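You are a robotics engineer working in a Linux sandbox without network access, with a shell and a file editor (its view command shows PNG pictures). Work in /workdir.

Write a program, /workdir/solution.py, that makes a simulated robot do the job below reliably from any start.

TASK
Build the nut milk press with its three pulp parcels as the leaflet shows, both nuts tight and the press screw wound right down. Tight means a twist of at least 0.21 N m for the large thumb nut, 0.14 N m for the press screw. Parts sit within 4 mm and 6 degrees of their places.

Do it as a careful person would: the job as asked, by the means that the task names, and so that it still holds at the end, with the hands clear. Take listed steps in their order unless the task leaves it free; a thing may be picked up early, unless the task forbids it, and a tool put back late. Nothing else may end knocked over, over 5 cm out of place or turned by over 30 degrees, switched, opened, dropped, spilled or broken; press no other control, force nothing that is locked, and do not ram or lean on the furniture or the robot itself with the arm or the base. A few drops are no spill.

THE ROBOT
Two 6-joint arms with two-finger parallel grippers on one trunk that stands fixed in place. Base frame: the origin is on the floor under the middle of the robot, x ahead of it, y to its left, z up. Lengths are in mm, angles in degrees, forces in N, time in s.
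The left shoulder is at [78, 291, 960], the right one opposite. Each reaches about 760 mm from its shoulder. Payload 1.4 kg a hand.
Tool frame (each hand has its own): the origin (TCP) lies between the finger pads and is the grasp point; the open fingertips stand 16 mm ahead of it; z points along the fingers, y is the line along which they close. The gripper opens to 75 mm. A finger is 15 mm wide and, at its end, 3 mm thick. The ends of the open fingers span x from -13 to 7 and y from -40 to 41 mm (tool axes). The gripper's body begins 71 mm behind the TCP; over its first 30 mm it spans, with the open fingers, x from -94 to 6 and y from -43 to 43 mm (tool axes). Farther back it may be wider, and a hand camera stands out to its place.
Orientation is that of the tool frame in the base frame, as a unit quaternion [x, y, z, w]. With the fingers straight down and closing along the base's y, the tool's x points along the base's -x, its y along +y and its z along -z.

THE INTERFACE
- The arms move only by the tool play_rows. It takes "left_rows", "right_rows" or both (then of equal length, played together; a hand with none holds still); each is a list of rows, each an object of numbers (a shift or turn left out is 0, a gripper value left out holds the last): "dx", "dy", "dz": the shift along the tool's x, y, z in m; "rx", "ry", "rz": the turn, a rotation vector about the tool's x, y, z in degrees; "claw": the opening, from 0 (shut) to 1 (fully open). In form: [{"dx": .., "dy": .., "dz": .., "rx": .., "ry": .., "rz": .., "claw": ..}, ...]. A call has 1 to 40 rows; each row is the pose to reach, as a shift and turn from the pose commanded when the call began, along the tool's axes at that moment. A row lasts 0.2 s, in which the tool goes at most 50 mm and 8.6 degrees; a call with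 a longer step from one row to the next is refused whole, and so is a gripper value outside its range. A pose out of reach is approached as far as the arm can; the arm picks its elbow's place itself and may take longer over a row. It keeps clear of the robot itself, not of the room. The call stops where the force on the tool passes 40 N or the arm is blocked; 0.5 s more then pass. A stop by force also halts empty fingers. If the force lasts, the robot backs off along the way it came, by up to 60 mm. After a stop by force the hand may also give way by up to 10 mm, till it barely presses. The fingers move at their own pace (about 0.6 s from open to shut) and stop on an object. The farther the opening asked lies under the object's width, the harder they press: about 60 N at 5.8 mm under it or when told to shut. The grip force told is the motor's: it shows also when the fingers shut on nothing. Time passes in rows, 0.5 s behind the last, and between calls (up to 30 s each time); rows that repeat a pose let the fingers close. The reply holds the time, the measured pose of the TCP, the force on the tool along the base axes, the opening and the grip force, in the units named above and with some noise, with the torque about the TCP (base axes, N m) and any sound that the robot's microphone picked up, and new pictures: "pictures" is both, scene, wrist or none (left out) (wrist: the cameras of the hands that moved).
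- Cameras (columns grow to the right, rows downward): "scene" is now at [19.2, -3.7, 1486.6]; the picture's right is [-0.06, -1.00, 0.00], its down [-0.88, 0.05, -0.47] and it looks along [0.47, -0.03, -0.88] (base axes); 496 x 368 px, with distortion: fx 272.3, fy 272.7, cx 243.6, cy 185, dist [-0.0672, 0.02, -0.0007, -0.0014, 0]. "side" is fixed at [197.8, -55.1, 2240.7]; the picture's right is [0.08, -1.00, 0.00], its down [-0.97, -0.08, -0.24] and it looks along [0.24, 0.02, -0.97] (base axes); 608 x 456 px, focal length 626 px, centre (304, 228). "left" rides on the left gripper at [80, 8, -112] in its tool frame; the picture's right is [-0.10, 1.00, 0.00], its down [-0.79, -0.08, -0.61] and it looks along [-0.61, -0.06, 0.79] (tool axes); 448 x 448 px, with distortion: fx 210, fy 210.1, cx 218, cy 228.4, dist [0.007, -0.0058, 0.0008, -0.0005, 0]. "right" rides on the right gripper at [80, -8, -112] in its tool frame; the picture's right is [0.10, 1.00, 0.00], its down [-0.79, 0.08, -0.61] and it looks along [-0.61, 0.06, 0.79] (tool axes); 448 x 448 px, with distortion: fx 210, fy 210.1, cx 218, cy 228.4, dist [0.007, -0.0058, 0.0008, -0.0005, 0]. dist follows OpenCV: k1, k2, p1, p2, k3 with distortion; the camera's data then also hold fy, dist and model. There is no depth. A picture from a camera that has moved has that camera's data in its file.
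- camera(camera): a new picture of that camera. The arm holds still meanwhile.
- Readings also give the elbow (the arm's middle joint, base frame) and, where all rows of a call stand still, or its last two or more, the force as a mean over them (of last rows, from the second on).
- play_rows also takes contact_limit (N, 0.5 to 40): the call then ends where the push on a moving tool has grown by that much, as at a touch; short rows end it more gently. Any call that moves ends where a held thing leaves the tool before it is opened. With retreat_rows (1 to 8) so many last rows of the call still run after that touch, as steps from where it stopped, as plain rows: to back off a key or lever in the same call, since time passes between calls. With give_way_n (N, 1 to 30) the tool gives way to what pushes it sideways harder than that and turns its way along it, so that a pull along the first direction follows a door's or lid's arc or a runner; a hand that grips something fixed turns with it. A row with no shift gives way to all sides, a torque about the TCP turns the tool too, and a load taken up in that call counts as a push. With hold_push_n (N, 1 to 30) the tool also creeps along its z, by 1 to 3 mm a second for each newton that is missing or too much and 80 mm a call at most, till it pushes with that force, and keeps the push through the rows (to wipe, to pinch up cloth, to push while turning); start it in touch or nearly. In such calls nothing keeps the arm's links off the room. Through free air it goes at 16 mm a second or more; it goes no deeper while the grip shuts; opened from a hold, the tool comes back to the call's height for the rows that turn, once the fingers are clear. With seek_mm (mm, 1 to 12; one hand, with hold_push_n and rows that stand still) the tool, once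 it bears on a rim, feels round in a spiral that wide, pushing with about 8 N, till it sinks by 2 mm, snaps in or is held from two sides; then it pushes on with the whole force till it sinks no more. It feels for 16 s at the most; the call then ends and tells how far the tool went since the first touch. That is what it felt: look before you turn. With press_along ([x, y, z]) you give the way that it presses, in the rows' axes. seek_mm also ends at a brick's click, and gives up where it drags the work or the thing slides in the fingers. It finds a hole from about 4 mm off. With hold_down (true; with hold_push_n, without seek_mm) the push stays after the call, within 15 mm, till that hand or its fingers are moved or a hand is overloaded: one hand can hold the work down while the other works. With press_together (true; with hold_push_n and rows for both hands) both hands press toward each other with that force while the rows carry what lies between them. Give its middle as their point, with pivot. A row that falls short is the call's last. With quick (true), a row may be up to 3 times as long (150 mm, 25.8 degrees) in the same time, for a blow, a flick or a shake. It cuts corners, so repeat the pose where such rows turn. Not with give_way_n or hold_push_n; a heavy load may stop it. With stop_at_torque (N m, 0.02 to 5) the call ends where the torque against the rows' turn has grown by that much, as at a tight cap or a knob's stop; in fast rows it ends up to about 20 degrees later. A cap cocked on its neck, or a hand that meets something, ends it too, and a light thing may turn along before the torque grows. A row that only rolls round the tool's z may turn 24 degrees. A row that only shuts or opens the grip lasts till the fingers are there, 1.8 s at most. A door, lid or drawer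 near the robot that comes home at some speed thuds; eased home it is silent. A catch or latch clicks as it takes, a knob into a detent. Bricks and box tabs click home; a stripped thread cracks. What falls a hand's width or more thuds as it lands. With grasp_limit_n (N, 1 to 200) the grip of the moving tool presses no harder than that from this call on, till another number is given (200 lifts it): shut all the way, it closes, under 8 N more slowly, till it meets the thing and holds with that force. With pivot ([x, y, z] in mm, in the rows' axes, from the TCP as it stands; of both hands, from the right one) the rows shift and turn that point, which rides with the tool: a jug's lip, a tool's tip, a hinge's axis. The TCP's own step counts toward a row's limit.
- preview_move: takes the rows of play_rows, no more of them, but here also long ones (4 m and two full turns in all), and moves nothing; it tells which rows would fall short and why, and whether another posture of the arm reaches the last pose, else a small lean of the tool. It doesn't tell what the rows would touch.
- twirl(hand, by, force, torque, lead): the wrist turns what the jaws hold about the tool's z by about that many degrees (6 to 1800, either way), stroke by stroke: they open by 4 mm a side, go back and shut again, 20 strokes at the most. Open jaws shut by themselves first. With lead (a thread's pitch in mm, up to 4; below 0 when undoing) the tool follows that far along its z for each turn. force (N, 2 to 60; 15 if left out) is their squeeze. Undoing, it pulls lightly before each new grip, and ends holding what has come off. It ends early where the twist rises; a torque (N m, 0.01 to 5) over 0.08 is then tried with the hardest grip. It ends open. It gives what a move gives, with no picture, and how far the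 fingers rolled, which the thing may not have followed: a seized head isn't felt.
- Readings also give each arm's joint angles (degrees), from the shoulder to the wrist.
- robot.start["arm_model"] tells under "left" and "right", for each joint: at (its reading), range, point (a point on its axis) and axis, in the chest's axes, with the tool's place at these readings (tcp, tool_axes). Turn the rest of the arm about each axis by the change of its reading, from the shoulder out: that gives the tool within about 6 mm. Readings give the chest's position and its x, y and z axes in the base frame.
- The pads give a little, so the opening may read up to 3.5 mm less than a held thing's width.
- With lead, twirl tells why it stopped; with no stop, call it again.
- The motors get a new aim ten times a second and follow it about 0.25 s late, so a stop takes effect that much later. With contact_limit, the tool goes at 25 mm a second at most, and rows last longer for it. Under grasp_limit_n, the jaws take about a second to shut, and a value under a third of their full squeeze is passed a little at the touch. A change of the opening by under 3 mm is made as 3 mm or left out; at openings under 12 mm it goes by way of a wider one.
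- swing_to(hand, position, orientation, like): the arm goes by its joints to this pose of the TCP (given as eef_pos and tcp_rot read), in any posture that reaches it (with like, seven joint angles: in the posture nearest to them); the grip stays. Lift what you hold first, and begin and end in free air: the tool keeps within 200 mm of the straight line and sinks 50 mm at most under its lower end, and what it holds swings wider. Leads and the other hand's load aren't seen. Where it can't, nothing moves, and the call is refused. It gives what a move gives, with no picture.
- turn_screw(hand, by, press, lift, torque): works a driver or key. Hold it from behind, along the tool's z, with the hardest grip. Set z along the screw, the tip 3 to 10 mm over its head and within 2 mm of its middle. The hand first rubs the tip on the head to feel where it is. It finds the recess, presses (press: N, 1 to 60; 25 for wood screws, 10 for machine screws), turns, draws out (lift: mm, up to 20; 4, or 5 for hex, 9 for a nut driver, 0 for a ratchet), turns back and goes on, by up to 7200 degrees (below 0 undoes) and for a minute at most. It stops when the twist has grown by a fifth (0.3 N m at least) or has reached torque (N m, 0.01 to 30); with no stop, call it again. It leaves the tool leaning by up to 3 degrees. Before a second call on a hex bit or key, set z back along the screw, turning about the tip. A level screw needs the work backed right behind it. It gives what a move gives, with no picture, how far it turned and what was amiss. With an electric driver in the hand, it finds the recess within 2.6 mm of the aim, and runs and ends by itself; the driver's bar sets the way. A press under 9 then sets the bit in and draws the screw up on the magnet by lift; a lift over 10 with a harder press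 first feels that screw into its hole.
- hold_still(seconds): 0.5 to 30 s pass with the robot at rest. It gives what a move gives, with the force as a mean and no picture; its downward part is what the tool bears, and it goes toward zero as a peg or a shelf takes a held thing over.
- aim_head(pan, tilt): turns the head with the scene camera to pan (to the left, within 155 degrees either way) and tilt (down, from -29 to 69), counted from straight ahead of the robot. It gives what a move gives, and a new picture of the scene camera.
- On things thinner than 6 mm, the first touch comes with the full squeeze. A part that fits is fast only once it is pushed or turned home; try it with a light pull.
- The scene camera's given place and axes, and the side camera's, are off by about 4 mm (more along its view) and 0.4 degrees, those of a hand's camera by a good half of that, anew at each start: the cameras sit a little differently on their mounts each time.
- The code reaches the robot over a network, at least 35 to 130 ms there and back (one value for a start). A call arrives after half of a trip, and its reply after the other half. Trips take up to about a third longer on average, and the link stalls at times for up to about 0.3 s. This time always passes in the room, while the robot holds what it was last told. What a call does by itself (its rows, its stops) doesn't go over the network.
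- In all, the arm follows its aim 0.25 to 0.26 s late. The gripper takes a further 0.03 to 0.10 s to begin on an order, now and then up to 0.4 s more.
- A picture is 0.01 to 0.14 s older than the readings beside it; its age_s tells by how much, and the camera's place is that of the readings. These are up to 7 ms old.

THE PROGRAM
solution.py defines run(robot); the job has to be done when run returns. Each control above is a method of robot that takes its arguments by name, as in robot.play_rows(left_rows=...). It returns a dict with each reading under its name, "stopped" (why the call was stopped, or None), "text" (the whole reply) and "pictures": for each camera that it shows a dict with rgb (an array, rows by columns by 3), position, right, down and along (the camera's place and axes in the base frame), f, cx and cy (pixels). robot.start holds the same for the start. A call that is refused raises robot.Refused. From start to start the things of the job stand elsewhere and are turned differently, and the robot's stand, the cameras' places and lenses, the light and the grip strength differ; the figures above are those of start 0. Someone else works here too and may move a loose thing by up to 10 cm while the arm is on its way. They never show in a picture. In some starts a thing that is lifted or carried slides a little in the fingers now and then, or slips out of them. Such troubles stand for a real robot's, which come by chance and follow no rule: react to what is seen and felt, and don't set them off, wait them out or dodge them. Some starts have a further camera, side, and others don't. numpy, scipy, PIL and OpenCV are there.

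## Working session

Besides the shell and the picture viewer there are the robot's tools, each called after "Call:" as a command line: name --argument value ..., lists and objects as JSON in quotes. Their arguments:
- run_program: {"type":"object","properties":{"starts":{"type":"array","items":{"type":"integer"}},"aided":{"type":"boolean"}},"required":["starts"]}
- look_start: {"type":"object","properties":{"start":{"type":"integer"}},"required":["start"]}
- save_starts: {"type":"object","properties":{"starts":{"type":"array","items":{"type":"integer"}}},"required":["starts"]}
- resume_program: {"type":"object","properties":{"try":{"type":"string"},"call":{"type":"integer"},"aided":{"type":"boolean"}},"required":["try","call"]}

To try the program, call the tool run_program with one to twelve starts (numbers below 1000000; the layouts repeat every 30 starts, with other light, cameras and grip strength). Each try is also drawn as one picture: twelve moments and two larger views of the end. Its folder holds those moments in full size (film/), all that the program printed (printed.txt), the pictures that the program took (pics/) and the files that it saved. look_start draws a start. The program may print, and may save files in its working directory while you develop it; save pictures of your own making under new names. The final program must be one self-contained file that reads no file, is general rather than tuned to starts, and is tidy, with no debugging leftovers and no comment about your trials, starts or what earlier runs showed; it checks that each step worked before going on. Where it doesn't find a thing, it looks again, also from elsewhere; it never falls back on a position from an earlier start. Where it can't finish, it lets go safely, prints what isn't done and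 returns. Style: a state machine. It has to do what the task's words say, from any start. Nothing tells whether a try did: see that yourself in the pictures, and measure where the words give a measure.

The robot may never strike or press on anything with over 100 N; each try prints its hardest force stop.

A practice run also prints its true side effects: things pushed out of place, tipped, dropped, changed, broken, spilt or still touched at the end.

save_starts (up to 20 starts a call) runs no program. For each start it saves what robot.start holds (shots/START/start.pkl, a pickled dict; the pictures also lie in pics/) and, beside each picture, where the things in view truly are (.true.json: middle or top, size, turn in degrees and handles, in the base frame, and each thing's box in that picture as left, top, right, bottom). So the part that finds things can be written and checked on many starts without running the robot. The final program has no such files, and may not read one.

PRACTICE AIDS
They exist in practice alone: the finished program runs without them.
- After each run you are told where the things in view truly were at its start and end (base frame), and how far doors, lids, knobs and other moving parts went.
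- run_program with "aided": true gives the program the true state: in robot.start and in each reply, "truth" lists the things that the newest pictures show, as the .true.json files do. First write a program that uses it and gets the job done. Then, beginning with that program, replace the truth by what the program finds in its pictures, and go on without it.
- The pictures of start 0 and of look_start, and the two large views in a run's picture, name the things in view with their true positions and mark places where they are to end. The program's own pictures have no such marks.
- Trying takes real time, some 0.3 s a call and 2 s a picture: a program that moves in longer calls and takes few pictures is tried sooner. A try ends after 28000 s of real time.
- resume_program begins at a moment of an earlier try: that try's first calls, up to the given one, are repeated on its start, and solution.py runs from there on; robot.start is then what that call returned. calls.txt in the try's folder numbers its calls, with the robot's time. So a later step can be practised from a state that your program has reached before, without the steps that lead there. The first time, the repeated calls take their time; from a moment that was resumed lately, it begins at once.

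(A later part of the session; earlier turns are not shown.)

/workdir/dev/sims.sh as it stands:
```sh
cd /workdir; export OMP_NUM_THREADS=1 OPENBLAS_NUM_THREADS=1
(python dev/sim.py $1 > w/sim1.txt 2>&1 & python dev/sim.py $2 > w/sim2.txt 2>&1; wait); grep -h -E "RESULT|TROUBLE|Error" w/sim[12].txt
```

```bash
cd /workdir && cat src/h_skills.py
```

```text
# ------------------------------------------------------------------ looking, picking and placing

HOVER = 40.0
SURVEY = [(230, -8, 985, 0, 0), (440, -30, 1030, 22, 0), (260, -40, 985, 0, 20),
          (440, 0, 1030, 22, -15), (230, 35, 985, 0, -20), (440, 32, 1030, 22, 15)]


def note(*words):
    print(*words, flush=True)


def about(arm, T, roll):
    """The upright pose at T's place that is turned clockwise by roll from the arm's heading."""
    return flat(*T[:3, 3], bearing(T[:3, 3] - arm.root) - roll)


def upright(thing):
    """The level pose that is nearest to a thing's, at the height where it is gripped."""
    hold = PARTS[thing.kind].holds[0]
    point = flat(0, hold.y, (hold.low + hold.high) / 2)
    return flat(*(thing.T @ point)[:3, 3], yaw_of(thing.T)) @ inv(point)


class Hands:
    """What the two arms can do with the things in the world."""

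    def __init__(self, robot):
        self.robot, self.world = robot, World()
        self.left, self.right = self.arms = [Arm(robot, self.world, name) for name in ('left', 'right')]
        self.left.both = self.right.both = self.arms
        self.drag = 10.0               # the force that it takes to slide the base
        self.errand = None             # the arm that was last sent somewhere, and the pose it was sent to

    def go(self, arm, goal, opening):
        """Takes an arm round the things on the table to the joint angles goal."""
        if arm.adrift:
            self.back_off(arm)
        if arm.adrift or within_limits(arm.q, 5):
            with suppress(self.robot.Refused):
                arm.jump(arm.q)
        width = max(arm.opening, opening or 0)
        corners = route(arm, Obstacles(self.world), goal, width)
        if not corners:
            self.back_off(arm, width)
            corners = route(arm, Obstacles(self.world), goal, width)
        if not corners:
            raise Trouble(f'no way for the {arm.name} arm')
        arm.follow(arm.pace(corners), opening, free=True)

    def park(self, arm):
        rest = inverse(arm.root, arm.station(230, 75, 1030, 10))
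        if np.abs(arm.q - rest).max() > 6:
            self.go(arm, rest, 75)

    def travel(self, arm, T, opening=None):
        self.errand, goal = (arm, T), arm.solve(T)
        if goal is None:
            raise Trouble(f'out of the {arm.name} arm\'s reach')
        self.park(self.right if arm is self.left else self.left)
        self.go(arm, goal, opening)

    def back_off(self, arm, width=0):
        """Takes the hand up until it is clear, drawing it in where the arm is too short for that."""
        obstacles = Obstacles(self.world)
        for _ in range(10):
            if obstacles.allow(arm, arm.q, max(arm.opening, width), ROOMY, arm.held):
                break
            try:
                goals = arm.line(arm.reachable(raised(arm.pose, 24)), 0.3)
            except Trouble:
                goals = arm.pace([arm.q, np.clip(arm.q - (0, 3, 0, 0, 0, 0), JOINT_LOW + 2, JOINT_HIGH - 2)], 0.3)
            arm.follow(goals)

    def head_view(self, pan=12):
        for arm in self.arms:
            self.park(arm)
        return View(self.robot.aim_head(pan=pan, tilt=55)['pictures']['scene'])

    def overview(self, pan=12, also=()):
        """Checks with the head's camera where the loose things lie, and looks for those that are missing."""
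        view = self.head_view(pan)
        unsure = [thing for thing in self.world.known if not (thing.fitted or thing.askew or thing.kind in ('base', 'holder'))] + list(also)
        self.world.search(view, True, unsure)
        for thing in unsure:
            thing.lost &= not self.world.vacant(thing.kind, thing.T)

    def scan(self, arm, turn=0):
        """Looks over the arm's side of the table; this also calibrates the arm."""
        views, obstacles = [], Obstacles(self.world)
        for reach, heading, height, tilt, roll in SURVEY:
            q = inverse(arm.root, arm.station(reach, heading + turn, height, tilt, roll))
            if obstacles.allow(arm, q, 75, ROOMY):
                self.travel(arm, arm.true_pose(q), 75)
                views.append(arm.view())
        if not arm.calibrated:
            arm.find_mount(views)
        for view in views:
            self.world.search(arm.take_in(view))

    def look_over(self, spot, turn):
        """Takes pictures of a spot from two sides."""
        arm, obstacles, views = min(self.arms, key=lambda arm: np.linalg.norm(spot - arm.root)), Obstacles(self.world), []
        for roll in (turn - 45, turn + 45):
            poses = (tool(spot, bearing(spot - arm.root), tilt, roll) @ flat(0, 0, -back) for back in (130, 180, 240, 300) for tilt in (10, 25, 40, 0, 55))
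            T = next((T for T in poses if (q := arm.solve(T, 2)) is not None and obstacles.allow(arm, q, 75, ROOMY)), None)
            if T is not None:
                self.travel(arm, T, 75)
                views.append(arm.look())
        return views

    def spots_to_search(self, thing):
        """Where a lost thing was last, and then where the head's camera shows something like it."""
        yield thing.T[:3, 3]
        chart = Chart(self.head_view(), self.world.table)
        for _, T in chart.strangers(thing.kind, 0, self.world.table, self.world)[:3] if chart.usable else ():
            yield T[:3, 3]

    def locate(self, thing, turn, least):
        """Looks for a part that may lie anyhow. It stays lost unless a fit has at least this merit."""
        thing.lost, merit, T = True, least, None
        for spot in self.spots_to_search(thing):
            found = find_fallen(self.world, self.look_over(spot, turn), thing, spot)
            merit, T = max([(merit, T)] + found, key=lambda fit: fit[0])
            trace('   sought', thing.kind, 'call', self.robot.calls, spot, *[x for m, U in sorted(found, key=lambda fit: -fit[0])[:1] for x in (m, U[:3, 3], tilt_of(U))])
            if merit > 0.25:
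                break
        if T is not None and not (thing.fitted and gap(T, thing.T)[0] < 8):
            thing.fitted = False
            self.world.put(thing, T, LOOSE / 2)
            if not thing.askew:
                self.world.move(thing, levelled(T, flat(0, 0, TABLE)), 2)

    def confirm(self, arm, thing):
        """Makes sure from close by that the thing is where it is believed to be, unless another one hides it."""
        self.world.doubt([thing], LYING * [1.5, 1.5, 1, 1, 1, 1.0 * bool(thing.shape.period)])
        view = arm.look()
        before, quality = thing.T, thing.quality
        self.world.search(view, doubted=[] if thing.askew else [thing])
        trace('   confirm', thing.kind, quality, thing.lost, gap(before, thing.T)[0])
        if thing.lost and (quality is None or quality > 0.57):
            thing.lost = False
        if thing.lost or gap(before, thing.T)[0] > 15:
            raise Trouble(f'the {thing.kind} has been moved')
        if thing.T is not before:
            arm.look()

    def widest(self, arm, thing, grasp, T):
        """The widest opening, up to the grasp's own, at which the fingers are clear of the other things at the pose T."""
        obstacles, least = Obstacles(self.world, [thing]), grasp.hold.width + 10
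        return next((width for width in np.arange(grasp.opening, least, -3) if obstacles.allow(arm, arm.q, width, T=T)), least)

    def pick(self, arm, thing, grasp, start):
        """Takes a thing up from the table."""
        self.world.put(thing, start, LOOSE / 2 if thing.askew else LYING * 1.5)
        self.travel(arm, raised(start @ grasp.T, HOVER), grasp.opening)
        thing.fallen = True
        self.confirm(arm, thing)
        self.take(arm, thing, grasp, thing.T @ grasp.T)
        thing.fallen = False

    def take(self, arm, thing, grasp, target):
        """Goes down from above to the pose target, grips the thing and lifts it."""
        above, opening = raised(target, grasp.hold.high - grasp.hold.low + 6), self.widest(arm, thing, grasp, target)
        arm.follow(arm.line(above), opening, free=True)
        arm.trim(above, 2.5)
        arm.follow(arm.line(target, 0.15))
        arm.trim(target, 1.5)
        trace('   at grasp', untwist(inv(target) @ arm.pose))
        if arm.pose[2, 3] - target[2, 3] > grasp.hold.high - grasp.hold.low - 2:
            raise Trouble(f'the fingers do not get down beside the {thing.kind}')
        arm.relax()
        arm.grip(0, grasp_limit_n=PARTS[thing.kind].squeeze)
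        trace('   closed', arm.opening, arm.squeeze)
        if abs(arm.opening - grasp.hold.width + 1) > 5:
            arm.grip(opening)
            raise Trouble(f'the jaws missed the {thing.kind}')
        T = inv(arm.pose) @ thing.T
        T = twist(np.r_[0, 0, 0, -untwist(T @ grasp.T)[3:] * (1, 0, bool(thing.shape.period))]) @ T
        T[1, 3] -= apply(T, np.array([grasp.hold.x, grasp.hold.y, (grasp.hold.low + grasp.hold.high) / 2]))[1]
        self.world.put(thing, T, [1.0, 1.0, 0.8, 1, 1, 1], arm)
        arm.held, arm.grasp = thing, grasp
        arm.follow(arm.line(arm.reachable(raised(arm.pose, HOVER))))
        if thing.fitted:
            thing.fitted = False
            self.back_off(arm)
        self.inspect(arm)
        trace('   lifted', thing.quality, untwist(inv(T) @ thing.T), 'z', thing.place[2, 3] - TABLE)

    def inspect(self, arm, shift=0.0):
        """Takes a picture at rest. The held thing may have slid in the fingers, and the press by about shift on the table."""
        arm.relax()
        view, held, base = arm.view(), arm.held, self.world.base
        if held:
            self.world.doubt([held], (0.5, 0.1, 0.5, 0.15, 0.6, 0.15), np.eye(4))
        for doubt in (shift, 6, 15):
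            self.world.doubt(self.world.press, LYING * [doubt, doubt, 1, 1, 1, doubt / 4])
            arm.take_in(view)
            if not shift or (base.quality or 0) > 0.7:
                break
        if shift and (base.quality or 0) < 0.55:
            raise Trouble('the base is not where it was')
        if held:
            self.follow_slide(arm, view)
        return view

    def follow_slide(self, arm, view):
        """Fits the held thing afresh, slid or turned in the fingers, and takes that pose if it is clearly closer."""
        thing = arm.held
        kept = self.world.best_fit(view, thing, [thing.place], np.full(6, 0.3))
        slides = [(0, 0, 0), (0, 7, 0), (5, 7, 0), (-5, 7, 0), (0, -5, 0), (0, 0, 10), (0, 0, -10)]
        slides += [(0, 0, side * turn) for side in (-1, 1) for turn in (20, 28, 36, 44) if kept[0] < 0.55]
        starts = [arm.pose @ pose(rot('y', turn), (x, 0, z + 8)) @ flat(0, 0, -8) @ thing.T for x, z, turn in slides]
        _, closeness, T = fit = self.world.best_fit(view, thing, starts, (2.5, 2.5, 2.5, 2, 2, 1))
        trace('     held', *kept[:2], *fit[:2], untwist(inv(arm.pose) @ fit[2] @ inv(thing.T)))
        sunk = T[2, 3] < kept[2][2, 3] - 2
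        if closeness > kept[1] + (0.07 if sunk else 0.13):
            self.world.put(thing, inv(arm.pose) @ T, (1.5, 1.5, 1.5, 1.5, 1.5, 1), arm)
            arm.take_in(view)

    def release(self, arm, rise, ground):
        """Lets the held thing go onto the level surface that passes through the pose ground."""
        thing, grasp = arm.held, arm.grasp
        opening = self.widest(arm, thing, grasp, arm.pose)
        self.world.put(thing, levelled(thing.place, ground), np.full(6, 1.2))
        arm.held = None
        arm.relax()
        arm.grip(opening)
        arm.follow(arm.line(arm.reachable(raised(arm.pose, 12)), 0.2))
        arm.follow(arm.line(arm.reachable(raised(arm.pose, rise - 12))), grasp.opening)

    def put(self, arm, target):
        """Sets the held thing down on the table: level if the arm can manage that, else with the hand as for gripping it."""
        thing = arm.held

        def over(height):
            poses = [arm.reachable(raised(target @ inv(thing.T), z)) for z in (height, 0, HOVER)]
            if all(arm.solve(T) is not None for T in poses):
                return poses[0]
            T = raised(target @ arm.grasp.T, height)
            sag = height + target[2, 3] - apply(T @ thing.T, thing.shape.corners)[:, 2].min()
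            return arm.reachable(raised(T, max(sag, 0) * (height > 0)))

        self.travel(arm, over(HOVER))
        self.inspect(arm)
        arm.follow(arm.line(over(6)), free=True)
        arm.follow(arm.line(over(-6), 0.15))
        trace('   put', untwist(inv(target) @ thing.place))
        self.release(arm, HOVER, target)
        arm.look()
        self.world.put(thing, levelled(thing.T, target), LYING * 1.5)

    def motions(self, arm):
        """How the held thing's origin and heading change with one degree of each joint."""
        _, points, axes = chain(arm.root, arm.q)
        return np.vstack([np.radians(np.cross(axes, arm.held.place[:3, 3] - points)).T, axes[:, 2]])

    def align(self, arm, target, tolerance):
        """Trims the wrist until lowering the shoulder alone would land the held thing on the target; tells what is left."""
        oblong = arm.held.shape.period >= 180
        joints = [1, 3, 4, 5] if oblong else [1, 3, 4]
        for _ in range(8):
            place, J, change = arm.held.place, self.motions(arm), np.zeros(6)
            miss = np.r_[target[:3, 3] - place[:3, 3], wrap(yaw_of(target) - yaw_of(place))]
            change[joints] = np.linalg.solve(J[:len(joints), joints], miss[:len(joints)])
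            change[1] = 0
            wrist = J @ change
            left = np.hypot(*wrist[:2]) + abs(np.radians(wrist[3])) * arm.held.shape.size[0] / 2 * oblong
            if left < tolerance:
                break
            arm.pulse(change)
        trace('     align', left)
        return left

    def land(self, arm, target, tolerance, depth, draw):
        """Lowers the held thing through the pose target() and on by depth, drawing it in half way; tells how deep it got."""
        thing = arm.held
        arm.follow(arm.line(raised(target() @ inv(thing.T), 5), 0.25), free=True)
        for _ in range(2):
            self.inspect(arm, 0.5)
            trace('   hover', thing.quality, self.world.base.quality, untwist(inv(target()) @ thing.place))
            if self.align(arm, target(), tolerance) > 3:
                return -np.inf
        J, height = self.motions(arm), thing.place[2, 3] - target()[2, 3]
        down, inward = np.eye(6)[1] / -J[2, 1], np.eye(6)[3] / np.hypot(*J[:2, 3])
        path = [(share * (height + depth / 2), 0) for share in (0.15, 0.4, 0.7, 1)]
        path += [(height + depth / 2, share * draw) for share in (0.3, 0.7, 1, 1) if draw]
        path += [(height + share * depth, draw) for share in (0.75, 1)]
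        arm.follow([arm.q + down * sunk + inward * drawn for sunk, drawn in path])
        trace('   lowered', untwist(inv(target()) @ thing.place))
        self.inspect(arm, 0.5)
        half = thing.shape.corners.max(0) * (1, 1, 0)
        heights = apply(inv(target()) @ thing.place, np.clip(thing.shape.corners, -half, half))[:, 2]
        trace('   seen', thing.quality, untwist(inv(target()) @ thing.place), 'proud', heights.max())
        return -heights.max()

    def thread(self, arm, seat, lip, room, tolerance, draw):
        """Gets the held thing past an edge lip above the pose seat(), with room to sink in; aims a little aside when it catches."""
        for attempt in range(9):
            aside = rot('z', 137 * attempt)[:, 0] * 0.45 * np.sqrt(max(0, attempt - 1)) + (0, 0, lip)
            if self.land(arm, lambda: shifted(seat(), aside), tolerance, min(room, 8) + 3.5, draw) > min(0.4 * room, 3) or room < 2:
                return
        raise Trouble(f'the {arm.held.kind} does not go in')

    def roll_of(self, arm, thing):
        """How far the hand that is round a threaded part is turned clockwise from the arm's heading."""
        return wrap(bearing(thing.T[:3, 3] - arm.root) - yaw_of(arm.pose @ inv(GRASPS[thing.kind][0].T)))

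    def turn(self, arm, thing, end, sink=0.0, speed=1.0, **options):
        """Rolls the hand round a threaded part's axis up to the angle end; tells whether a rising twist stopped it."""
        start = self.roll_of(arm, thing)
        poses = [about(arm, raised(thing.T, -sink * share), start + (end - start) * share) @ GRASPS[thing.kind][0].T
                 for share in np.linspace(0, 1, int(abs(end - start) / 10) + 2)]
        goals = [arm.solve(arm.reachable(T)) for T in poses]
        if any(q is None for q in goals):
            raise Trouble(f'the {arm.name} arm can\'t turn the {thing.kind} there')
        try:
            arm.follow(arm.pace([arm.q] + goals, speed), **options)
        except Trouble:
            if 'torque' not in (arm.reply['stopped'] or ''):
                raise
        trace('     turned', start, self.roll_of(arm, thing), bool(arm.reply['stopped']), 'lag', arm.aim - arm.q, arm.reply['left_force'], arm.reply['left_wrist_torque'], arm.opening, arm.squeeze)
        return bool(arm.reply['stopped'])

    def pull(self, steps, tolerated):
        """Takes the base by a post and draws it on, planning anew as it goes, for as long as that post serves."""
        arm, base, post = self.left, self.world.base, steps[0][0]
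        style = choose_post_grip(self.world, arm, post, first_leg(steps))

        def grip():
            return post_grip(arm, post_at(base.T, post), *style)

        def standoff(T):
            back, obstacles = -rot('z', bearing(T[:3, 2]))[:, 0], Obstacles(self.world)
            poses = [shifted(T, back * far + (0, 0, up)) for far, up in ((50, 10), (50, 22), (35, 40), (25, 60), (0, 115))]
            poses = [U for U in poses if arm.solve(U, 1) is not None] or poses[-1:]
            return next((U for U in poses[:-1] if obstacles.allow(arm, arm.solve(U), 56, ROOMY)), poses[-1])

        self.travel(arm, standoff(grip()), 56)
        self.world.doubt(self.world.press, LYING * [2, 2, 1, 1, 1, 1])
        arm.look()
        if (base.quality or 0) < 0.4:
            raise Trouble('the base is not where it was')
        arm.follow(arm.line(shifted(grip(), grip()[:3, 2] * (4, 4, 0)), 0.3), free=True)
        arm.relax()
        arm.grip(0, grasp_limit_n=45)
        trace('   post', post, *style, base.quality, arm.opening)
        for _ in range(20 * (8 < arm.opening < 18)):
            shifts = [post_at(T, post) - post_at(base.T, post) for T in first_leg(steps)]
            if not self.tug(post, [shift for shift in shifts if abs(shift) < 56][-1:] or shifts[:1], style):
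                break
            site = Site(self.world, arm)
            steps = site.clear_part(site.plan(post), tolerated)
            if not steps or steps[0][0] != post:
                break
        arm.grip(56)
        arm.follow(arm.line(standoff(arm.pose)))
        self.overview(also=[] if (base.quality or 0) > 0.5 else [base])

    def tug(self, post, shifts, style):
        """Draws the held post a short way, leaning into the base's friction; tells whether the grip is still good."""
        arm, base, shift = self.left, self.world.base, shifts[0]
        start, way = planar(arm.pose)[0], shift / abs(shift)
        goals = [arm.solve(post_grip(arm, start + shift * share, *style)) for share in (0, 0.1, 0.3, 0.5, 0.7, 0.9, 1, 1)]
        if any(q is None for q in goals) or not Obstacles(self.world, self.world.press).allow(arm, goals[-1], 14):
            return False
        force = np.array([way.real, way.imag, 0]) * self.drag
        arm.send([aim + arm.push(force, q) for aim, q in zip(arm.lead(goals)[0], goals)])
        tipped = arm.pose[2, 3] - TABLE - style[0]
        arm.relax(rows=2)
        arm.relax()
        before = post_at(base.T, post)
        guess = dragged(base.T, POSTS[post], planar(arm.pose)[0] - start)[-1]
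        self.world.move(base, guess, 5)
        arm.look()
        moved, slip = (post_at(base.T, post) - before) / way, post_at(base.T, post) - planar(arm.pose)[0]
        trace('     tug', self.drag, np.round(shift), np.round(moved), 'up', tipped, 'slip', np.round(slip), base.quality, untwist(inv(guess) @ base.T)[[0, 1, 5]], base.T[:2, 3], yaw_of(base.T))
        self.drag = np.clip(self.drag + np.clip(0.12 * (abs(shift) - moved.real), -3, 3), 2, 16)
        outward = (slip * np.exp(-1j * np.radians(bearing(arm.pose[:2, 2])))).real
        return tipped < 12 and outward < 7 and abs(slip) < 16 and (base.quality or 0) > 0.4

    def draw_in(self, thing, arm, hook, shift):
        """Lays the shut fingers behind a far part and draws it along the table."""
        local = inv(thing.T) @ hook
        self.back_off(arm)
        arm.grip(0, grasp_limit_n=20)
        self.travel(arm, raised(hook, 30))
        self.confirm(arm, thing)
        hook = arm.reachable(thing.T @ local)
        arm.follow(arm.line(hook, 0.2))
        trace('   hooked', thing.T[:2, 3], yaw_of(thing.T), arm.pose[:3, 3] - hook[:3, 3], arm.q)
        goals = [arm.q] * 2 + arm.line(shifted(hook, shift), 0.2)
        force = shift / np.linalg.norm(shift) * 2 - (0, 0, 3.5)
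        arm.send([aim + arm.push(force, q) for aim, q in zip(arm.lead(goals)[0], goals)])
        trace('   drawn', shift, arm.pose[:3, 3] - hook[:3, 3])
        arm.relax()
        arm.follow(arm.line(arm.reachable(raised(arm.pose, 35))))
        self.overview()
        trace('   now at', thing.lost, thing.T[:2, 3], yaw_of(thing.T))
```

```bash
cd /workdir && cat src/j_job.py
```

```text
# ------------------------------------------------------------------ the job

def leaning(kind, angle):
    """Tips a part about its lower edge on the side of negative y; about the opposite edge for an angle below zero."""
    edge = flat(0, -np.sign(angle) * SHAPES[kind].corners[:, 1].max())
    return edge @ pose(rot('x', angle), 0) @ inv(edge)


class Step:
    """A step of the leaflet: the part, its seat on the base, and the edges (height, tolerance) it has to pass."""

    def __init__(self, kind, x, y, z, edges, clear=0.0, lean=0.0, beyond=0.0, draw=0.0, thread=0.0, torque=0.0):
        self.kind, self.seat = kind, flat(x, y, z)
        self.clear = clear                         # it is first brought so much farther from the plinth
        self.lean, self.beyond = lean, beyond      # it goes in near edge first, aimed so far beyond its seat,
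        self.draw = draw                           # and is drawn so far toward the robot, up against its guide
        self.thread, self.torque = thread, torque  # it is wound down by so much, and tightened till the wrist reads this twist
        self.edges = [(height - z, tolerance) for height, tolerance in edges]
        self.rise = self.edges[0][0] + 18
        self.thing, self.fits, self.heights = None, 0, []

    def seats(self, arm, base):
        """The poses in which the part may be let go."""
        if self.thread:
            return [about(arm, base @ self.seat, -STROKE / 2)]
        away = np.sign(base[0, 1])
        T = base @ self.seat @ flat(0, away * self.beyond) @ leaning(self.kind, away * self.lean)
        return [T] if self.kind == 'pan' else turns(self.kind, T)

    def suits(self, grasp):
        """A threaded part is held upright, and the pan so that the camera sees past it."""
        blind = self.kind == 'pan' and (grasp.T @ camera_mount(1))[1, 3] > 20
        return grasp.hold.final and not blind and not (self.thread and grasp.tilt)


STROKE = 180.0
OVER_POSTS = [(STUD_Z, 1.2), (SHOULDER_Z, 0.4)]
ON_STUDS = [(STUD_Z, 0.4)]
GUIDED = ('cup', 'sieve', 'pan')        # these may get caught on the rim or pins round their seat
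PLAIN = ('parcel', 'block')             # these show too few edges for a lean to be seen


def leaflet():
    return [Step('cup', 0, RING_Y, 14, [(19.4, 0.6)], clear=16, lean=7, beyond=4.5, draw=8),
            Step('sieve', 0, RING_Y, 38, [(50, 0.5)], clear=8),
            Step('pan', 0, POST_Y, 68, [(74, 0.6)], lean=4, beyond=4, draw=7),
            Step('short rack', 0, POST_Y, 72, [(77, 0.6)], lean=10, beyond=3, draw=5),
            Step('parcel', 0, POST_Y, 82, [(83, 0.6)], lean=10, beyond=2.8),
            Step('rack', 0, POST_Y, 98, OVER_POSTS),
            Step('parcel', 0, POST_Y, 106, [(107, 0.6)]),
            Step('rack', 0, POST_Y, 122, OVER_POSTS),
            Step('parcel', 0, POST_Y, 130, [(131, 0.6)]),
            Step('board', 0, POST_Y, 146, OVER_POSTS),
            Step('block', 0, POST_Y, 157.5, [(162, 0.5)]),
            Step('bar', 0, POST_Y, 178, ON_STUDS),
            Step('collar', -POST_X, POST_Y, 192, ON_STUDS),
            Step('collar', POST_X, POST_Y, 192, ON_STUDS),
            Step('nut', -POST_X, POST_Y, 200, ON_STUDS, thread=9, torque=0.55),
            Step('nut', POST_X, POST_Y, 200, ON_STUDS, thread=9, torque=0.55),
            Step('screw', 0, POST_Y, 173.5, [(192, 0.4)], thread=14, torque=0.48)]


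class Job(Hands):
    """The state machine: each state is a method that returns the next one."""

    def __init__(self, robot):
        super().__init__(robot)
        self.steps, self.done = leaflet(), 0
        self.tries = self.troubles = self.moves = self.pulls = 0
        self.aimed_at = self.haul = None

    @property
    def step(self):
        return self.steps[self.done]

    def seat(self):
        """Where the held part is to go, by the newest sight of the base."""
        return self.world.base.T @ self.aimed_at

    def run(self, state):
        while state:
            trace(state)
            try:
                state = state()
            except (Trouble, self.robot.Refused) as trouble:
                note('Trouble:', trouble)
                self.troubles += 1
                state = self.recover
            self.tries += 1
            if state and (self.troubles > 7 or self.tries > 80):
                state = self.give_up

    def wake(self):
        for arm in self.arms:
            arm.jump(inverse(arm.root, arm.station(230, arm.q[0] * arm.side, 1030, 10)))
        return self.survey

    def survey(self):
        self.overview()
        self.scan(self.right, 14)
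        self.scan(self.left)
        self.world.trim_table()
        return self.search

    def loose(self, kind):
        return [thing for thing in self.world.known if thing.kind == kind and not thing.fitted]

    def final_grasps(self, step, base, obstacles):
        """The grasps with which the left arm can set the step's part on the base, as {grasp: (cost, seat)}."""
        return options(self.left, obstacles, filter(step.suits, GRASPS[step.kind]), step.seats(self.left, base), step.rise - step.thread, snug=True)

    def shift(self, thing, wanted, kept=()):
        """Moves a part to a free spot, or at least draws it nearer."""
        if thing.kind in RESTS and tilt_of(thing.place) > 45:
            move = choose_righting(self.world, self.arms, thing)
        else:
            move = choose_move(self.world, self.arms, thing, wanted, kept)
        if move:
            cost, arm, grasp, start, end = move
            trace('   shift', thing.kind, arm.name, cost, 'tilt', grasp.tilt, grasp.hold.x, grasp.hold.y, thing.place[:2, 3], yaw_of(thing.place), end[:2, 3], yaw_of(end))
            if not thing.arm:
                self.pick(arm, thing, grasp, start)
            self.put(arm, end)
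        return bool(move)

    def later_grasps(self, kind, base):
        """The grasps that will serve for such a part when its turn comes."""
        empty = Obstacles(self.world, self.world.things, [(self.world.base.shape, base)])
        return self.final_grasps([step for step in self.steps if step.kind == kind][-1], base, empty)

    def set_aside(self, things, sweep, base):
        """Moves one of these things off the outlines of the sweep."""
        for thing in sorted(things, key=lambda thing: -np.linalg.norm(thing.T[:3, 3] - self.left.root)):
            if thing.kind not in ('screw', 'holder') and self.shift(thing, self.later_grasps(thing.kind, base), sweep):
                return True
        return False

    def draw_nearer(self, thing):
        """Drags a part that no hand can take, or first clears the way for that."""
        if takeable(self.arms, Obstacles(self.world, [thing]), thing.kind, thing.T):
            return False
        drag = choose_drag(self.world, self.arms, thing)
        if drag:
            arm, hook, shift, poses, blocking = drag
            if not self.set_aside(blocking, [thing.shape.footprint(T) for T in poses], self.world.base.T):
                self.draw_in(thing, arm, hook, shift)
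        return bool(drag)

    def place_base(self):
        site, base = Site(self.world, self.left), self.world.base
        if not self.haul or any(thing.kind == 'holder' for thing in site.in_the_way(self.haul)):
            self.haul = site.plan(toll=3 * max(0, self.pulls - 4))
        steps = self.haul
        trace('   base', base.T[:2, 3], yaw_of(base.T), site.reach, np.abs([post_at(base.T, post) - site.root for post in (0, 1)]))
        if not steps:
            return self.fetch
        things = list(site.in_the_way(steps))
        trace('   plan', ''.join(str(post) for post, _ in steps), steps[-1][1][:2, 3], yaw_of(steps[-1][1]), [thing.kind for thing in things])
        margin = Shape().box(0, 244, 200, 0, 1)
        if not (self.set_aside(things, [margin.footprint(T) for _, T in steps], steps[-1][1]) or any(map(self.draw_nearer, things))):
            tolerated = next(things[:n] for n in range(len(things) + 1) if site.clear_part(steps, things[:n]))
            self.haul, self.pulls = None, self.pulls + 1
            self.pull(site.clear_part(steps, tolerated), tolerated)
        return self.place_base

    def choose_grasp(self, things, lean=0):
        """The grasps that serve for the step, and the cheapest way to take one of these things: cost, thing, grasp, pose."""
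        step, arm = self.step, self.left
        finals = self.final_grasps(step, self.world.base.T, Obstacles(self.world, [thing for thing in things if thing.fitted]))
        if not finals:
            raise Trouble(f'no grasp for setting the {step.kind} in')
        plans = []
        for thing in things:
            starts = turns(step.kind, upright(thing) @ leaning(step.kind, lean))
            plans += [(cost + finals[grasp][0] - grasp.cost, thing, grasp, start) for grasp, (cost, start) in
                      options(arm, Obstacles(self.world, [thing]), finals, starts, HOVER, thing.fitted).items()]
        plan = min(plans, key=lambda plan: plan[0], default=None)
        if plan:
            self.aimed_at = inv(self.world.base.T) @ finals[plan[2]][1]
        return finals, plan

    def fetch(self):
        """Gets the next part into the left hand."""
        step, things = self.step, self.loose(self.step.kind)
        if step.thing and step.thing.fitted:
            return self.wind if step.thread else self.revisit
        if not things:
            return self.search
        finals, plan = self.choose_grasp(things)
        best = min(cost for cost, _ in finals.values())
        trace('   fetch', step.kind, 'best', best, 'plan', plan and plan[0])
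        if not plan or plan[0] > best + 20 + 20 * self.moves:
            self.moves += 1
            things.sort(key=lambda thing: np.linalg.norm(thing.T[:3, 3] - self.left.root))
            if any(self.shift(thing, finals) for thing in things):
                return self.fetch
        if not plan:
            if any(map(self.draw_nearer, things)):
                return self.fetch
            raise Trouble(f'no way to take the {step.kind}')
        trace('   take', 'tilt', plan[2].tilt, plan[2].hold.x, plan[2].hold.y, plan[3][:2, 3], yaw_of(plan[3]))
        self.pick(self.left, *plan[1:])
        return self.fit

    def revisit(self, anyway=False):
        """Has another look at a part that was left on the press, and takes it up again unless it sits after all."""
        thing, arm = self.step.thing, self.left
        plan = next(filter(None, (self.choose_grasp([thing], lean)[1] for lean in (0, 4, -4, 7, -7, 10, -10))), None)
        if not plan:
            self.travel(arm, raised(about(arm, self.world.base.T @ self.step.seat, 25 * (self.troubles % 3 - 1)) @ tool((0, 0, 0), 0, 15), 110), 75)
            if self.sits(3.8):
                return self.advance
            raise Trouble(f'no way to take the {thing.kind} off the press')
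        grasp, start = plan[2:]
        thing.T = thing.T @ flat(0, 0, 0, yaw_of(start) - yaw_of(thing.T))
        hold = inv(upright(thing)) @ start @ grasp.T
        self.travel(arm, raised(start @ grasp.T, HOVER), grasp.opening)
        if self.sits(3.5) and not anyway:
            return self.advance
        self.take(arm, thing, grasp, upright(thing) @ hold)
        return self.fit

    def step_back(self):
        """The part underneath may be why this one doesn't fit: sets this one aside, and that one in afresh."""
        self.shift(self.left.held, {})
        self.done -= 1
        return self.revisit(anyway=True)

    def fit(self):
        """Sets the held part on the press."""
        step, arm, thing = self.step, self.left, self.left.held
        step.fits += 1
        if step.fits == 3 and self.done and self.steps[self.done - 1].draw:
            return self.step_back
        self.travel(arm, arm.reachable(shifted(self.seat() @ inv(thing.T), self.world.base.T[:3, :3] @ (0, -step.clear, step.rise))))
        self.inspect(arm, 4)
        for lip, tolerance in step.edges:
            self.thread(arm, self.seat, lip, lip - step.thread, tolerance, step.draw)
        if lip - step.thread > 8:
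            arm.follow(arm.line(raised(self.seat() @ inv(thing.T), -5), 0.2))
            self.inspect(arm, 0.5)
            trace('   down', untwist(inv(self.seat()) @ thing.place))
        step.thing, thing.fitted = thing, True
        if step.thread:
            self.centre(thing.place[2, 3] - 1)
            arm.held, step.heights = None, []
            self.let_go()
            return self.wind
        self.release(arm, HOVER, self.world.base.T @ step.seat)
        return self.check

    def sits(self, slack=3.2):
        """Whether the step's part lies in its place. It is fitted to a new picture lying flat, and also tipped and raised."""
        thing, view = self.step.thing, self.inspect(self.left, 1)
        seat, (length, _, tall) = raised(self.world.base.T @ self.step.seat, 0.5), thing.shape.size
        tips, lying = thing.kind in GUIDED, levelled(thing.T, seat)
        fit = self.world.best_fit(view, thing, [lying, pose(lying[:3, :3], seat[:3, 3])], (3, 3, 0.05, 0.02, 0.02, 3))
        trace('   lies', *fit[:2], (inv(seat) @ fit[2])[:2, 3], 'let go', (inv(seat) @ thing.T)[:3, 3])
        if thing.kind not in PLAIN:
            leans = [(0, 0)] + [(side * 8, 0) for side in (-1, 1) if tips] + [(0, side * min(8, 450 / length)) for side in (-1, 1)]
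            starts = [lying @ flat(0, 0, tall + rise) @ twist(np.array([0, 0, 0, *lean, 0.0])) @ flat(0, 0, -tall)
                      for lean in leans for rise in (0, 5)]
            free = self.world.best_fit(view, thing, starts + [thing.T] * tips, (3, 3, 3, 4 if tips else 0.05, 4, 3))
            sunk = free[2][2, 3] < seat[2, 3] - 1.5
            if free[1] > fit[1] + (0.2 if sunk else 0.05 if tips else 0.1):
                fit = free
            trace('   free', *free[:2], (inv(seat) @ free[2])[:3, 3], tilt_of(free[2]), fit is free)
        let_go, found = inv(seat) @ thing.T, inv(seat) @ fit[2]
        self.adopt(fit)
        turn = wrap(yaw_of(found), thing.shape.period) if thing.shape.period >= 180 else 0
        aside = min(np.hypot(*found[:2, 3]), np.hypot(*(3 * found + let_go)[:2, 3]) / 4)
        if aside > slack + 0.6 * (thing.kind == 'block') or abs(found[2, 3]) > 3 or abs(turn) > 4 or tips and tilt_of(found) > max(2.6, 180 / length):
            return False
        self.world.put(thing, levelled(thing.T, seat), (1, 1, 0.5, 0.2, 0.2, 1))
        return True

    def adopt(self, fit):
        """Takes a fit for the pose of the step's part. After a poor one the part counts as lost."""
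        quality, _, T = fit
        if quality < 0.55:
            self.step.thing.lost, self.step.thing.fallen = True, self.troubles > 0
            raise Trouble(f'the {self.step.kind} is not seen on the press')
        self.world.put(self.step.thing, T, (1, 1, 0.7, 0.3, 0.3, 1))

    def height(self):
        """Sees how far above its seat the threaded part is."""
        thing, view = self.step.thing, self.inspect(self.left, 1)
        seat = self.world.base.T @ self.step.seat
        starts = [flat(*seat[:2, 3], thing.T[2, 3] + rise, yaw) for rise in (-4, 0, 4) for yaw in range(0, int(thing.shape.period) or 1, 15)]
        fit = self.world.best_fit(view, thing, starts, (0.8, 0.8, 3, 0.8, 0.8, 8))
        trace('   lies', *fit[:2], (inv(seat) @ fit[2])[:3, 3])
        self.adopt(fit)
        self.centre(thing.T[2, 3])
        return thing.T[2, 3] - seat[2, 3]

    def centre(self, height):
        """Takes the threaded part to be upright on its axis, at this height."""
        thing = self.step.thing
        self.world.put(thing, flat(*(self.world.base.T @ self.step.seat)[:2, 3], height, yaw_of(thing.place)), (0.5, 0.5, 1.5, 1, 1, 3))

    def regrip(self, roll, squeeze):
        """Takes the threaded part with the hand turned by roll; tells how far above its seat it is."""
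        arm, thing = self.left, self.step.thing
        grasp = GRASPS[thing.kind][0]
        if gap(arm.pose, thing.T @ grasp.T)[0] < 12:
            self.turn(arm, thing, roll, free=True)
        else:
            self.travel(arm, arm.reachable(raised(about(arm, thing.T, roll) @ grasp.T, 24)), grasp.opening + 4)
            self.inspect(arm, 4)
            arm.follow(arm.line(about(arm, thing.T, roll) @ grasp.T, 0.15), free=True)
        height = self.height()
        arm.trim(about(arm, thing.T, roll) @ grasp.T, 1.5)
        arm.relax()
        arm.grip(0, grasp_limit_n=squeeze)
        if abs(arm.opening - grasp.hold.width - 1) > 6:
            raise Trouble(f'the jaws missed the {thing.kind}')
        return height

    def let_go(self):
        self.left.relax()
        self.left.grip(GRASPS[self.step.kind][0].opening + 4)

    def twist_felt(self):
        return self.left.reply['left_wrist_torque'][2]

    def wind(self):
        """Gives the threaded part half a turn with a light grip."""
        heights = self.step.heights
        heights.append(self.regrip(-STROKE / 2, 15))
        binds = self.turn(self.left, self.step.thing, STROKE / 2, 1.5, stop_at_torque=0.15) or self.twist_felt() > 0.27
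        stalled = len(heights) > 4 and heights[-1] > heights[-5] - 0.8
        self.let_go()
        if heights[-1] < 3.5:
            return self.tighten if binds or stalled else self.wind
        return self.unwind if stalled else self.wind

    def unwind(self):
        """Turns a part back that has made no headway, so that its thread may catch afresh."""
        self.regrip(STROKE / 2, 30)
        self.turn(self.left, self.step.thing, -STROKE / 2, -1)
        self.let_go()
        self.step.heights = []
        return self.wind

    def tighten(self):
        """Turns on in short steps with a hard grip till the wrist feels the twist."""
        step, arm = self.step, self.left
        self.regrip(-60, 60)
        for end in range(-54, 80, 6):
            self.turn(arm, step.thing, end, 0.0, 0.4)
            if self.twist_felt() > step.torque:
                self.let_go()
                arm.follow(arm.line(arm.reachable(raised(arm.pose, 30))))
                return self.check
        self.let_go()
        return self.tighten

    def check(self):
        """Goes on if the part that was let go sits in its place; else it is fetched again."""
        if not (self.height() < 4.5 if self.step.thread else self.sits()):
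            raise Trouble(f'the {self.step.kind} does not sit')
        return self.advance

    def advance(self):
        note(f'Step {self.done + 1} done: {self.step.kind}')
        self.done += 1
        self.tries = self.troubles = self.moves = 0
        self.left.shunned, self.right.shunned = [], []
        return self.fetch if self.done < len(self.steps) else self.finish

    def finish(self):
        self.back_off(self.left)
        for arm in self.arms:
            self.park(arm)
        note('The press is built.')

    def search(self):
        """Looks for what is missing, with the head and then with the hands' cameras from further places."""
        looks = [lambda: self.overview(), lambda: self.overview(-18), lambda: self.overview(40), lambda: self.scan(self.left, -16),
                 lambda: self.scan(self.right), lambda: self.scan(self.left, 16), lambda: self.scan(self.right, 32)]
        for look in looks:
            if any(self.world.missing(kind) for kind in LOOKS if kind != 'holder'):
                look()
        trace('   missing', [kind for kind in LOOKS if self.world.missing(kind)])
        if self.world.missing('holder') and not self.world.missing('screw'):
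            self.world.add('holder', self.world.of_kind('screw')[0].T, 1)
        for thing in self.world.things:
            thing.lost &= not thing.fitted
            thing.fallen = thing.lost and thing.kind in PARTS
            if thing.fallen and self.troubles < 3:
                raise Trouble(f'the {thing.kind} does not lie on the table')
        if self.world.missing('base') or not (self.loose(self.step.kind) or self.step.thing and self.step.thing.fitted):
            raise Trouble(f'the {"base" if self.world.missing("base") else self.step.kind} is nowhere to be seen')
        return self.fetch if self.done else self.place_base

    def write_off(self, arm):
        """Notes that the held thing has fallen: onto its seat if it was over that, else to somewhere on the table."""
        thing, place, seat = arm.held, arm.held.place, self.world.base.T @ self.step.seat
        arm.held, thing.fitted = None, thing.kind == self.step.kind and np.linalg.norm(place[:2, 3] - seat[:2, 3]) < 25
        self.world.put(thing, flat(*place[:2, 3], seat[2, 3] if thing.fitted else TABLE, yaw_of(place)), LYING)
        thing.lost = thing.fallen = not thing.fitted
        if thing.fitted:
            self.step.thing = thing

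    def clear_hands(self):
        """Takes the hands clear and sets down what they still hold."""
        for arm in self.arms:
            arm.relax(rows=2)
            if arm.held and abs(arm.opening - arm.grasp.hold.width + 1) > 5:
                self.write_off(arm)
            if not arm.held and arm.squeeze > 3:
                arm.grip(arm.opening + 16)
            self.back_off(arm)
            if arm.held:
                arm.held.fitted = False
                if not self.shift(arm.held, {}):
                    raise Trouble(f'no place to set the {arm.held.kind} down')

    def recover(self):
        if self.errand:
            self.errand[0].shunned.append(self.errand[1])
        self.haul = self.errand = None
        unsure = [base for base in self.world.of_kind('base') if (base.quality or 1) < 0.55]
        self.clear_hands()
        if self.done == len(self.steps):
            return self.finish
        if any(thing.fallen for thing in self.world.things):
            return self.salvage
        self.overview(also=unsure)
        return self.search if all(arm.calibrated for arm in self.arms) else self.survey

    def salvage(self):
        """Finds out how a fallen part lies, and moves it unless it stands level on the table."""
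        thing = next(thing for thing in self.world.things if thing.fallen)
        thing.fallen = False
        self.locate(thing, 20 * (self.troubles % 3 - 1), 0.15 if self.troubles < 2 else 0.1)
        if not thing.lost and thing.askew:
            thing.fallen = self.shift(thing, self.later_grasps(thing.kind, self.world.base.T))
        self.errand = None
        return self.recover

    def give_up(self):
        with suppress(Trouble, self.robot.Refused):
            self.clear_hands()
            for arm in self.arms:
                self.park(arm)
        note('Not done:', ', '.join(step.kind for step in self.steps[self.done:]) or 'taking the hands back')
```

```bash
cd /workdir && cat dev/sim.py; cat dev/harness.py
```

```text
"""Logistics without physics: python dev/sim.py START..."""
exec(open('/workdir/dev/load.py').read())
import os
class Fake(Job):
    def park(s, arm): arm.q=inverse(arm.root, arm.station(230, 75, 1030, 10))
    def travel(s, arm, T, opening=None):
        goal=arm.solve(T)
        if goal is None: raise Trouble('out of reach')
        s.park(s.right if arm is s.left else s.left); route(arm, Obstacles(s.world), goal, opening or arm.opening); arm.q=goal; arm.opening=opening or arm.opening
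    def pick(s, arm, thing, grasp, start):
        thing.T=start; s.travel(arm, raised(start @ grasp.T, HOVER), grasp.opening); thing.T=inv(grasp.T); thing.arm=arm; arm.held=thing; arm.grasp=grasp; arm.opening=grasp.hold.width; s.count+=1
    def put(s, arm, target):
        t=arm.held; s.travel(arm, raised(target @ inv(t.T), HOVER)); t.T=target; t.arm=arm.held=None
    def pull(s, steps, tolerated):
        print('    grip', list(t.kind for t in tolerated), choose_post_grip(s.world, s.left, steps[0][0], first_leg(steps))); s.park(s.left); s.count+=1
        if len(s.shots)==1:
            for _,T in steps: s.shots[0]=draw(s.world,T,s.shots[0])
        s.world.base.T=first_leg(steps)[-1]; s.shots.append(draw(s.world))
    def draw_in(s, thing, arm, hook, shift):
        _,_,_,poses,_=choose_drag(s.world, s.arms, thing); print('    DRAG', thing.kind, arm.name, 180-tilt_of(hook), shift); thing.T=poses[-1]; s.count+=1
    def fit(s):
        arm=s.left; t=arm.held; T=s.seat(); s.travel(arm, arm.reachable(raised(T@inv(t.T), s.step.rise))); arm.q=arm.solve(arm.reachable(raised(T@inv(t.T), min(HOVER,s.step.rise))))
        t.T=s.world.base.T@s.step.seat; t.arm=arm.held=None; t.fitted=True; s.done+=1; s.moves=0
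        return s.fetch if s.done<17 and s.count<60 and s.done<int(os.environ.get('UPTO',17)) else None
    def run(s,state):
        while state and s.count<60:
            try: state=state()
            except Trouble as e: print('TROUBLE',e); pickle.dump([(t.kind,t.place,t.fitted) for t in s.world.things],open(f'/workdir/w/fail_{st}.pkl','wb')); traceback.print_exc(limit=-3,file=sys.stdout); break
def draw(W,T=None,old=None,k=.28):
    im=np.full((int(800*k),int(1400*k),3),255,np.uint8); f=lambda p:np.int32(np.c_[(900-p[:,1])*k,(950-p[:,0])*k])
    if T is not None: return cv2.polylines(old,[f(W.base.shape.footprint(T))],True,(0,200,255))
    p=f(Chart.GRID[W.table.ravel()]); ok=(p>=0).all(1)&(p<im.shape[1::-1]).all(1); im[p[ok,1],p[ok,0]]=225
    for y in (300,-300): cv2.circle(im,tuple(f(np.array([[60,y]]))[0]),int(476*k),(150,150,255))
    for t in W.known:
        if not t.arm: cv2.polylines(im,[f(t.shape.footprint(t.T))],True,dict(screw=(255,0,0),holder=(0,160,0),base=(0,0,255)).get(t.kind,(0,0,0)))
    return im
if __name__=='__main__':
    ims=[]
    for st in map(int,sys.argv[1:]):
        class R: start=pickle.load(open(f'/workdir/shots/{st%30}/start.pkl','rb')); Refused=KeyError
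        J=Fake(R); things,J.world.table,J.world.leaflet,J.world.near_edge,J.world.wall=pickle.load(open(f'/workdir/w/world_{st}.pkl','rb')); J.count=0
        for kind,T in things: J.world.add(kind,T,1)
        for kind,T in truth(st):
            if J.world.missing(kind) and J.world.vacant(kind,T): J.world.add(kind,T,1)
        if J.world.missing('holder'): J.world.add('holder',J.world.of_kind('screw')[0].T,1)
        for a in J.arms: J.park(a)
        J.shots=[draw(J.world)]; t0=time.time(); print('=====',st,[k for k in LOOKS if J.world.missing(k)]); J.run(J.place_base); print('RESULT',st,'done',J.done,'actions',J.count,'time',round(time.time()-t0))
        for im in (J.shots[0],J.shots[min(1,len(J.shots)-1)],draw(J.world)): cv2.putText(im,str(st),(5,20),0,.6,(0,0,0)); ims.append(im)
    grid(ims,3,f'/workdir/w/sim{sys.argv[1]}.png')


# ---- development harness
import sys, pickle, time, traceback, io, zlib, base64
np.set_printoptions(precision=1, suppress=True, linewidth=220)
class Logged:
    def __init__(s, robot, calls=0):
        s._r = robot; s.log = [('start', {}, robot.start)]; s.start = robot.start; s.Refused = robot.Refused; s.calls = calls; s.clock = 0
    def __getattr__(s, name):
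        f = getattr(s._r, name)
        def call(**kw):
            s.calls += 1
            rep = f(**kw); s.clock = rep.get('clock', s.clock)
            odd = {k: v for k, v in rep.items() if k not in s.start and k not in ('text', 'pictures', 'stopped') and 'mean' not in k and 'allow a' not in k and k != 'taken'}
            if odd and OUT is not sys.stdout: print('     ~', s.calls, str(odd)[:260], file=OUT)
            s.log.append((name, kw, dict(rep, pictures={c: dict(p, rgb=cv2.imencode('.png', p['rgb'])[1]) for c, p in (rep.get('pictures') or {}).items()}), s.calls)); return rep
        return call
class Saver(pickle.Pickler):
    def persistent_id(s, o):
        if isinstance(o, Logged) or (isinstance(o, type) and o.__name__ == "R"): return ('robot',)
        if isinstance(o, Shape): return ('shape', [k for k, v in SHAPES.items() if v is o][0])
        if isinstance(o, Grasp): return next((('grasp', k, g.hold.x, g.hold.y, g.T.round(1).tolist()) for k, v in GRASPS.items() for g in v if g is o), None)
        if isinstance(o, type) and globals().get(o.__name__) is o: return ('class', o.__name__)
class Loader(pickle.Unpickler):
    def persistent_load(s, p):
        if p[0] == 'robot': return s.robot
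        if p[0] == 'shape': return SHAPES[p[1]]
        if p[0] == 'class': return globals()[p[1]]
        return min(GRASPS[p[1]], key=lambda g: np.abs((g.T - p[4]) * [30, 30, 30, 1]).sum())
def dump(job):
    f = io.BytesIO(); replies = [a.reply for a in job.arms]
    for a in job.arms: a.reply = {k: v for k, v in a.reply.items() if k != 'pictures'}
    Saver(f).dump(job); return zlib.compress(f.getvalue())
def undump(data, robot):
    l = Loader(io.BytesIO(zlib.decompress(data))); l.robot = robot; return l.load()
POINTS, LOOKED, ROBOT, OUT = [], [], None, sys.stdout
def note(*words):
    print(f'<{ROBOT.calls}>' if ROBOT else '', *words, flush=True)
    if OUT is not sys.stdout: print(*words, file=OUT)
def trace(*words):
    if callable(words[0]):
        job = words[0].__self__
        if ROBOT: POINTS.append((job.robot.calls, words[0].__name__, dump(job)))
        words = (f'[{len(POINTS) - 1}] {words[0].__name__} step {job.done}' + (f' call {job.robot.calls} t {job.robot.clock:.0f} real {time.time() - T0:.0f}' if ROBOT else ''),)
    print(*[f'{w:.2f}' if isinstance(w, (float, np.floating)) else w for w in words], flush=True, file=OUT)
T0 = time.time()
_take_in = Arm.take_in
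def take_in(arm, view):
    _take_in(arm, view)
    if ROBOT: LOOKED.append((view.call, arm.name, view.q, view.opening, view.T, arm.mount, [(t.kind, t.place, t.quality, bool(t.arm), t.fitted) for t in arm.world.known]))
    return view
Arm.take_in = take_in
_view, _send, SENT = Arm.view, Arm.send, {}
def view_(arm):
    view = _view(arm); view.call = ROBOT.calls; return view
def send_(arm, aims, *a, **k):
    try: _send(arm, aims, *a, **k)
    finally: SENT[ROBOT.calls] = (arm.name, np.array(aims), arm.q, arm.pose, arm.held and arm.held.place, sys._getframe(1).f_code.co_name + '<' + sys._getframe(2).f_code.co_name)
Arm.view, Arm.send = view_, send_
RESUME = None
def main(job, state): job.run(state)
def run(robot):
    global ROBOT, T0, OUT
    OUT = open('trace.txt', 'w')
    T0 = time.time(); R = ROBOT = Logged(robot, RESUME[0] if RESUME else 0)
    try:
        if RESUME:
            job = undump(base64.b64decode(RESUME[2]), R); state = getattr(job, RESUME[1])
            for step, new in zip(job.steps, leaflet()): step.__dict__.update({k: v for k, v in new.__dict__.items() if k not in ('thing', 'heights', 'fits') or k not in step.__dict__})
            job.__dict__.setdefault('errand', None)
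            for arm in job.arms: arm.__dict__.setdefault('adrift', False); arm.__dict__.setdefault('shunned', [])
        else: job = Job(R); state = job.wake
        main(job, state)
    except Exception: traceback.print_exc(limit=-2)
    print('END', job.done); OUT.close()
    pickle.dump(dict(log=R.log, points=POINTS, looked=LOOKED, sent=SENT), open('log.pkl', 'wb'))
```

```bash
cd /workdir && export OMP_NUM_THREADS=1 OPENBLAS_NUM_THREADS=1 && ls w/world_*.pkl | tr '\n' ' '; timeout 550 bash dev/sims.sh "45 2" "48 55"; cat dev/mk.py
```

```text
w/world_2.pkl w/world_33.pkl w/world_35.pkl w/world_38.pkl w/world_39.pkl w/world_40.pkl w/world_45.pkl w/world_46.pkl w/world_47.pkl w/world_48.pkl w/world_50.pkl w/world_55.pkl w/world_57.pkl RESULT 45 done 17 actions 40 time 50
RESULT 2 done 17 actions 28 time 21
RESULT 48 done 17 actions 31 time 31
RESULT 55 done 17 actions 34 time 38
"""python dev/mk.py [RUN POINT] [extra.py]"""
import sys,glob,pickle,base64,py_compile
args=sys.argv[1:]; extra=[a for a in args if a.endswith('.py')]; args=[a for a in args if a not in extra]
s=''.join(open(f).read() for f in sorted(glob.glob('/workdir/src/*.py'))+['/workdir/dev/harness.py']+extra)
if args:
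    d=glob.glob(f'/workdir/runs/{args[0]}*')[0]; calls,state,data=pickle.load(open(d+'/log.pkl','rb'))['points'][int(args[1])]
    s+=f'\nRESUME = {(calls,args[2] if len(args)>2 else state,base64.b64encode(data).decode())!r}\n'; print('resume',d.split('/')[-1],'call',calls,state)
open('/workdir/solution.py','w').write(s); py_compile.compile('/workdir/solution.py',doraise=True)
```

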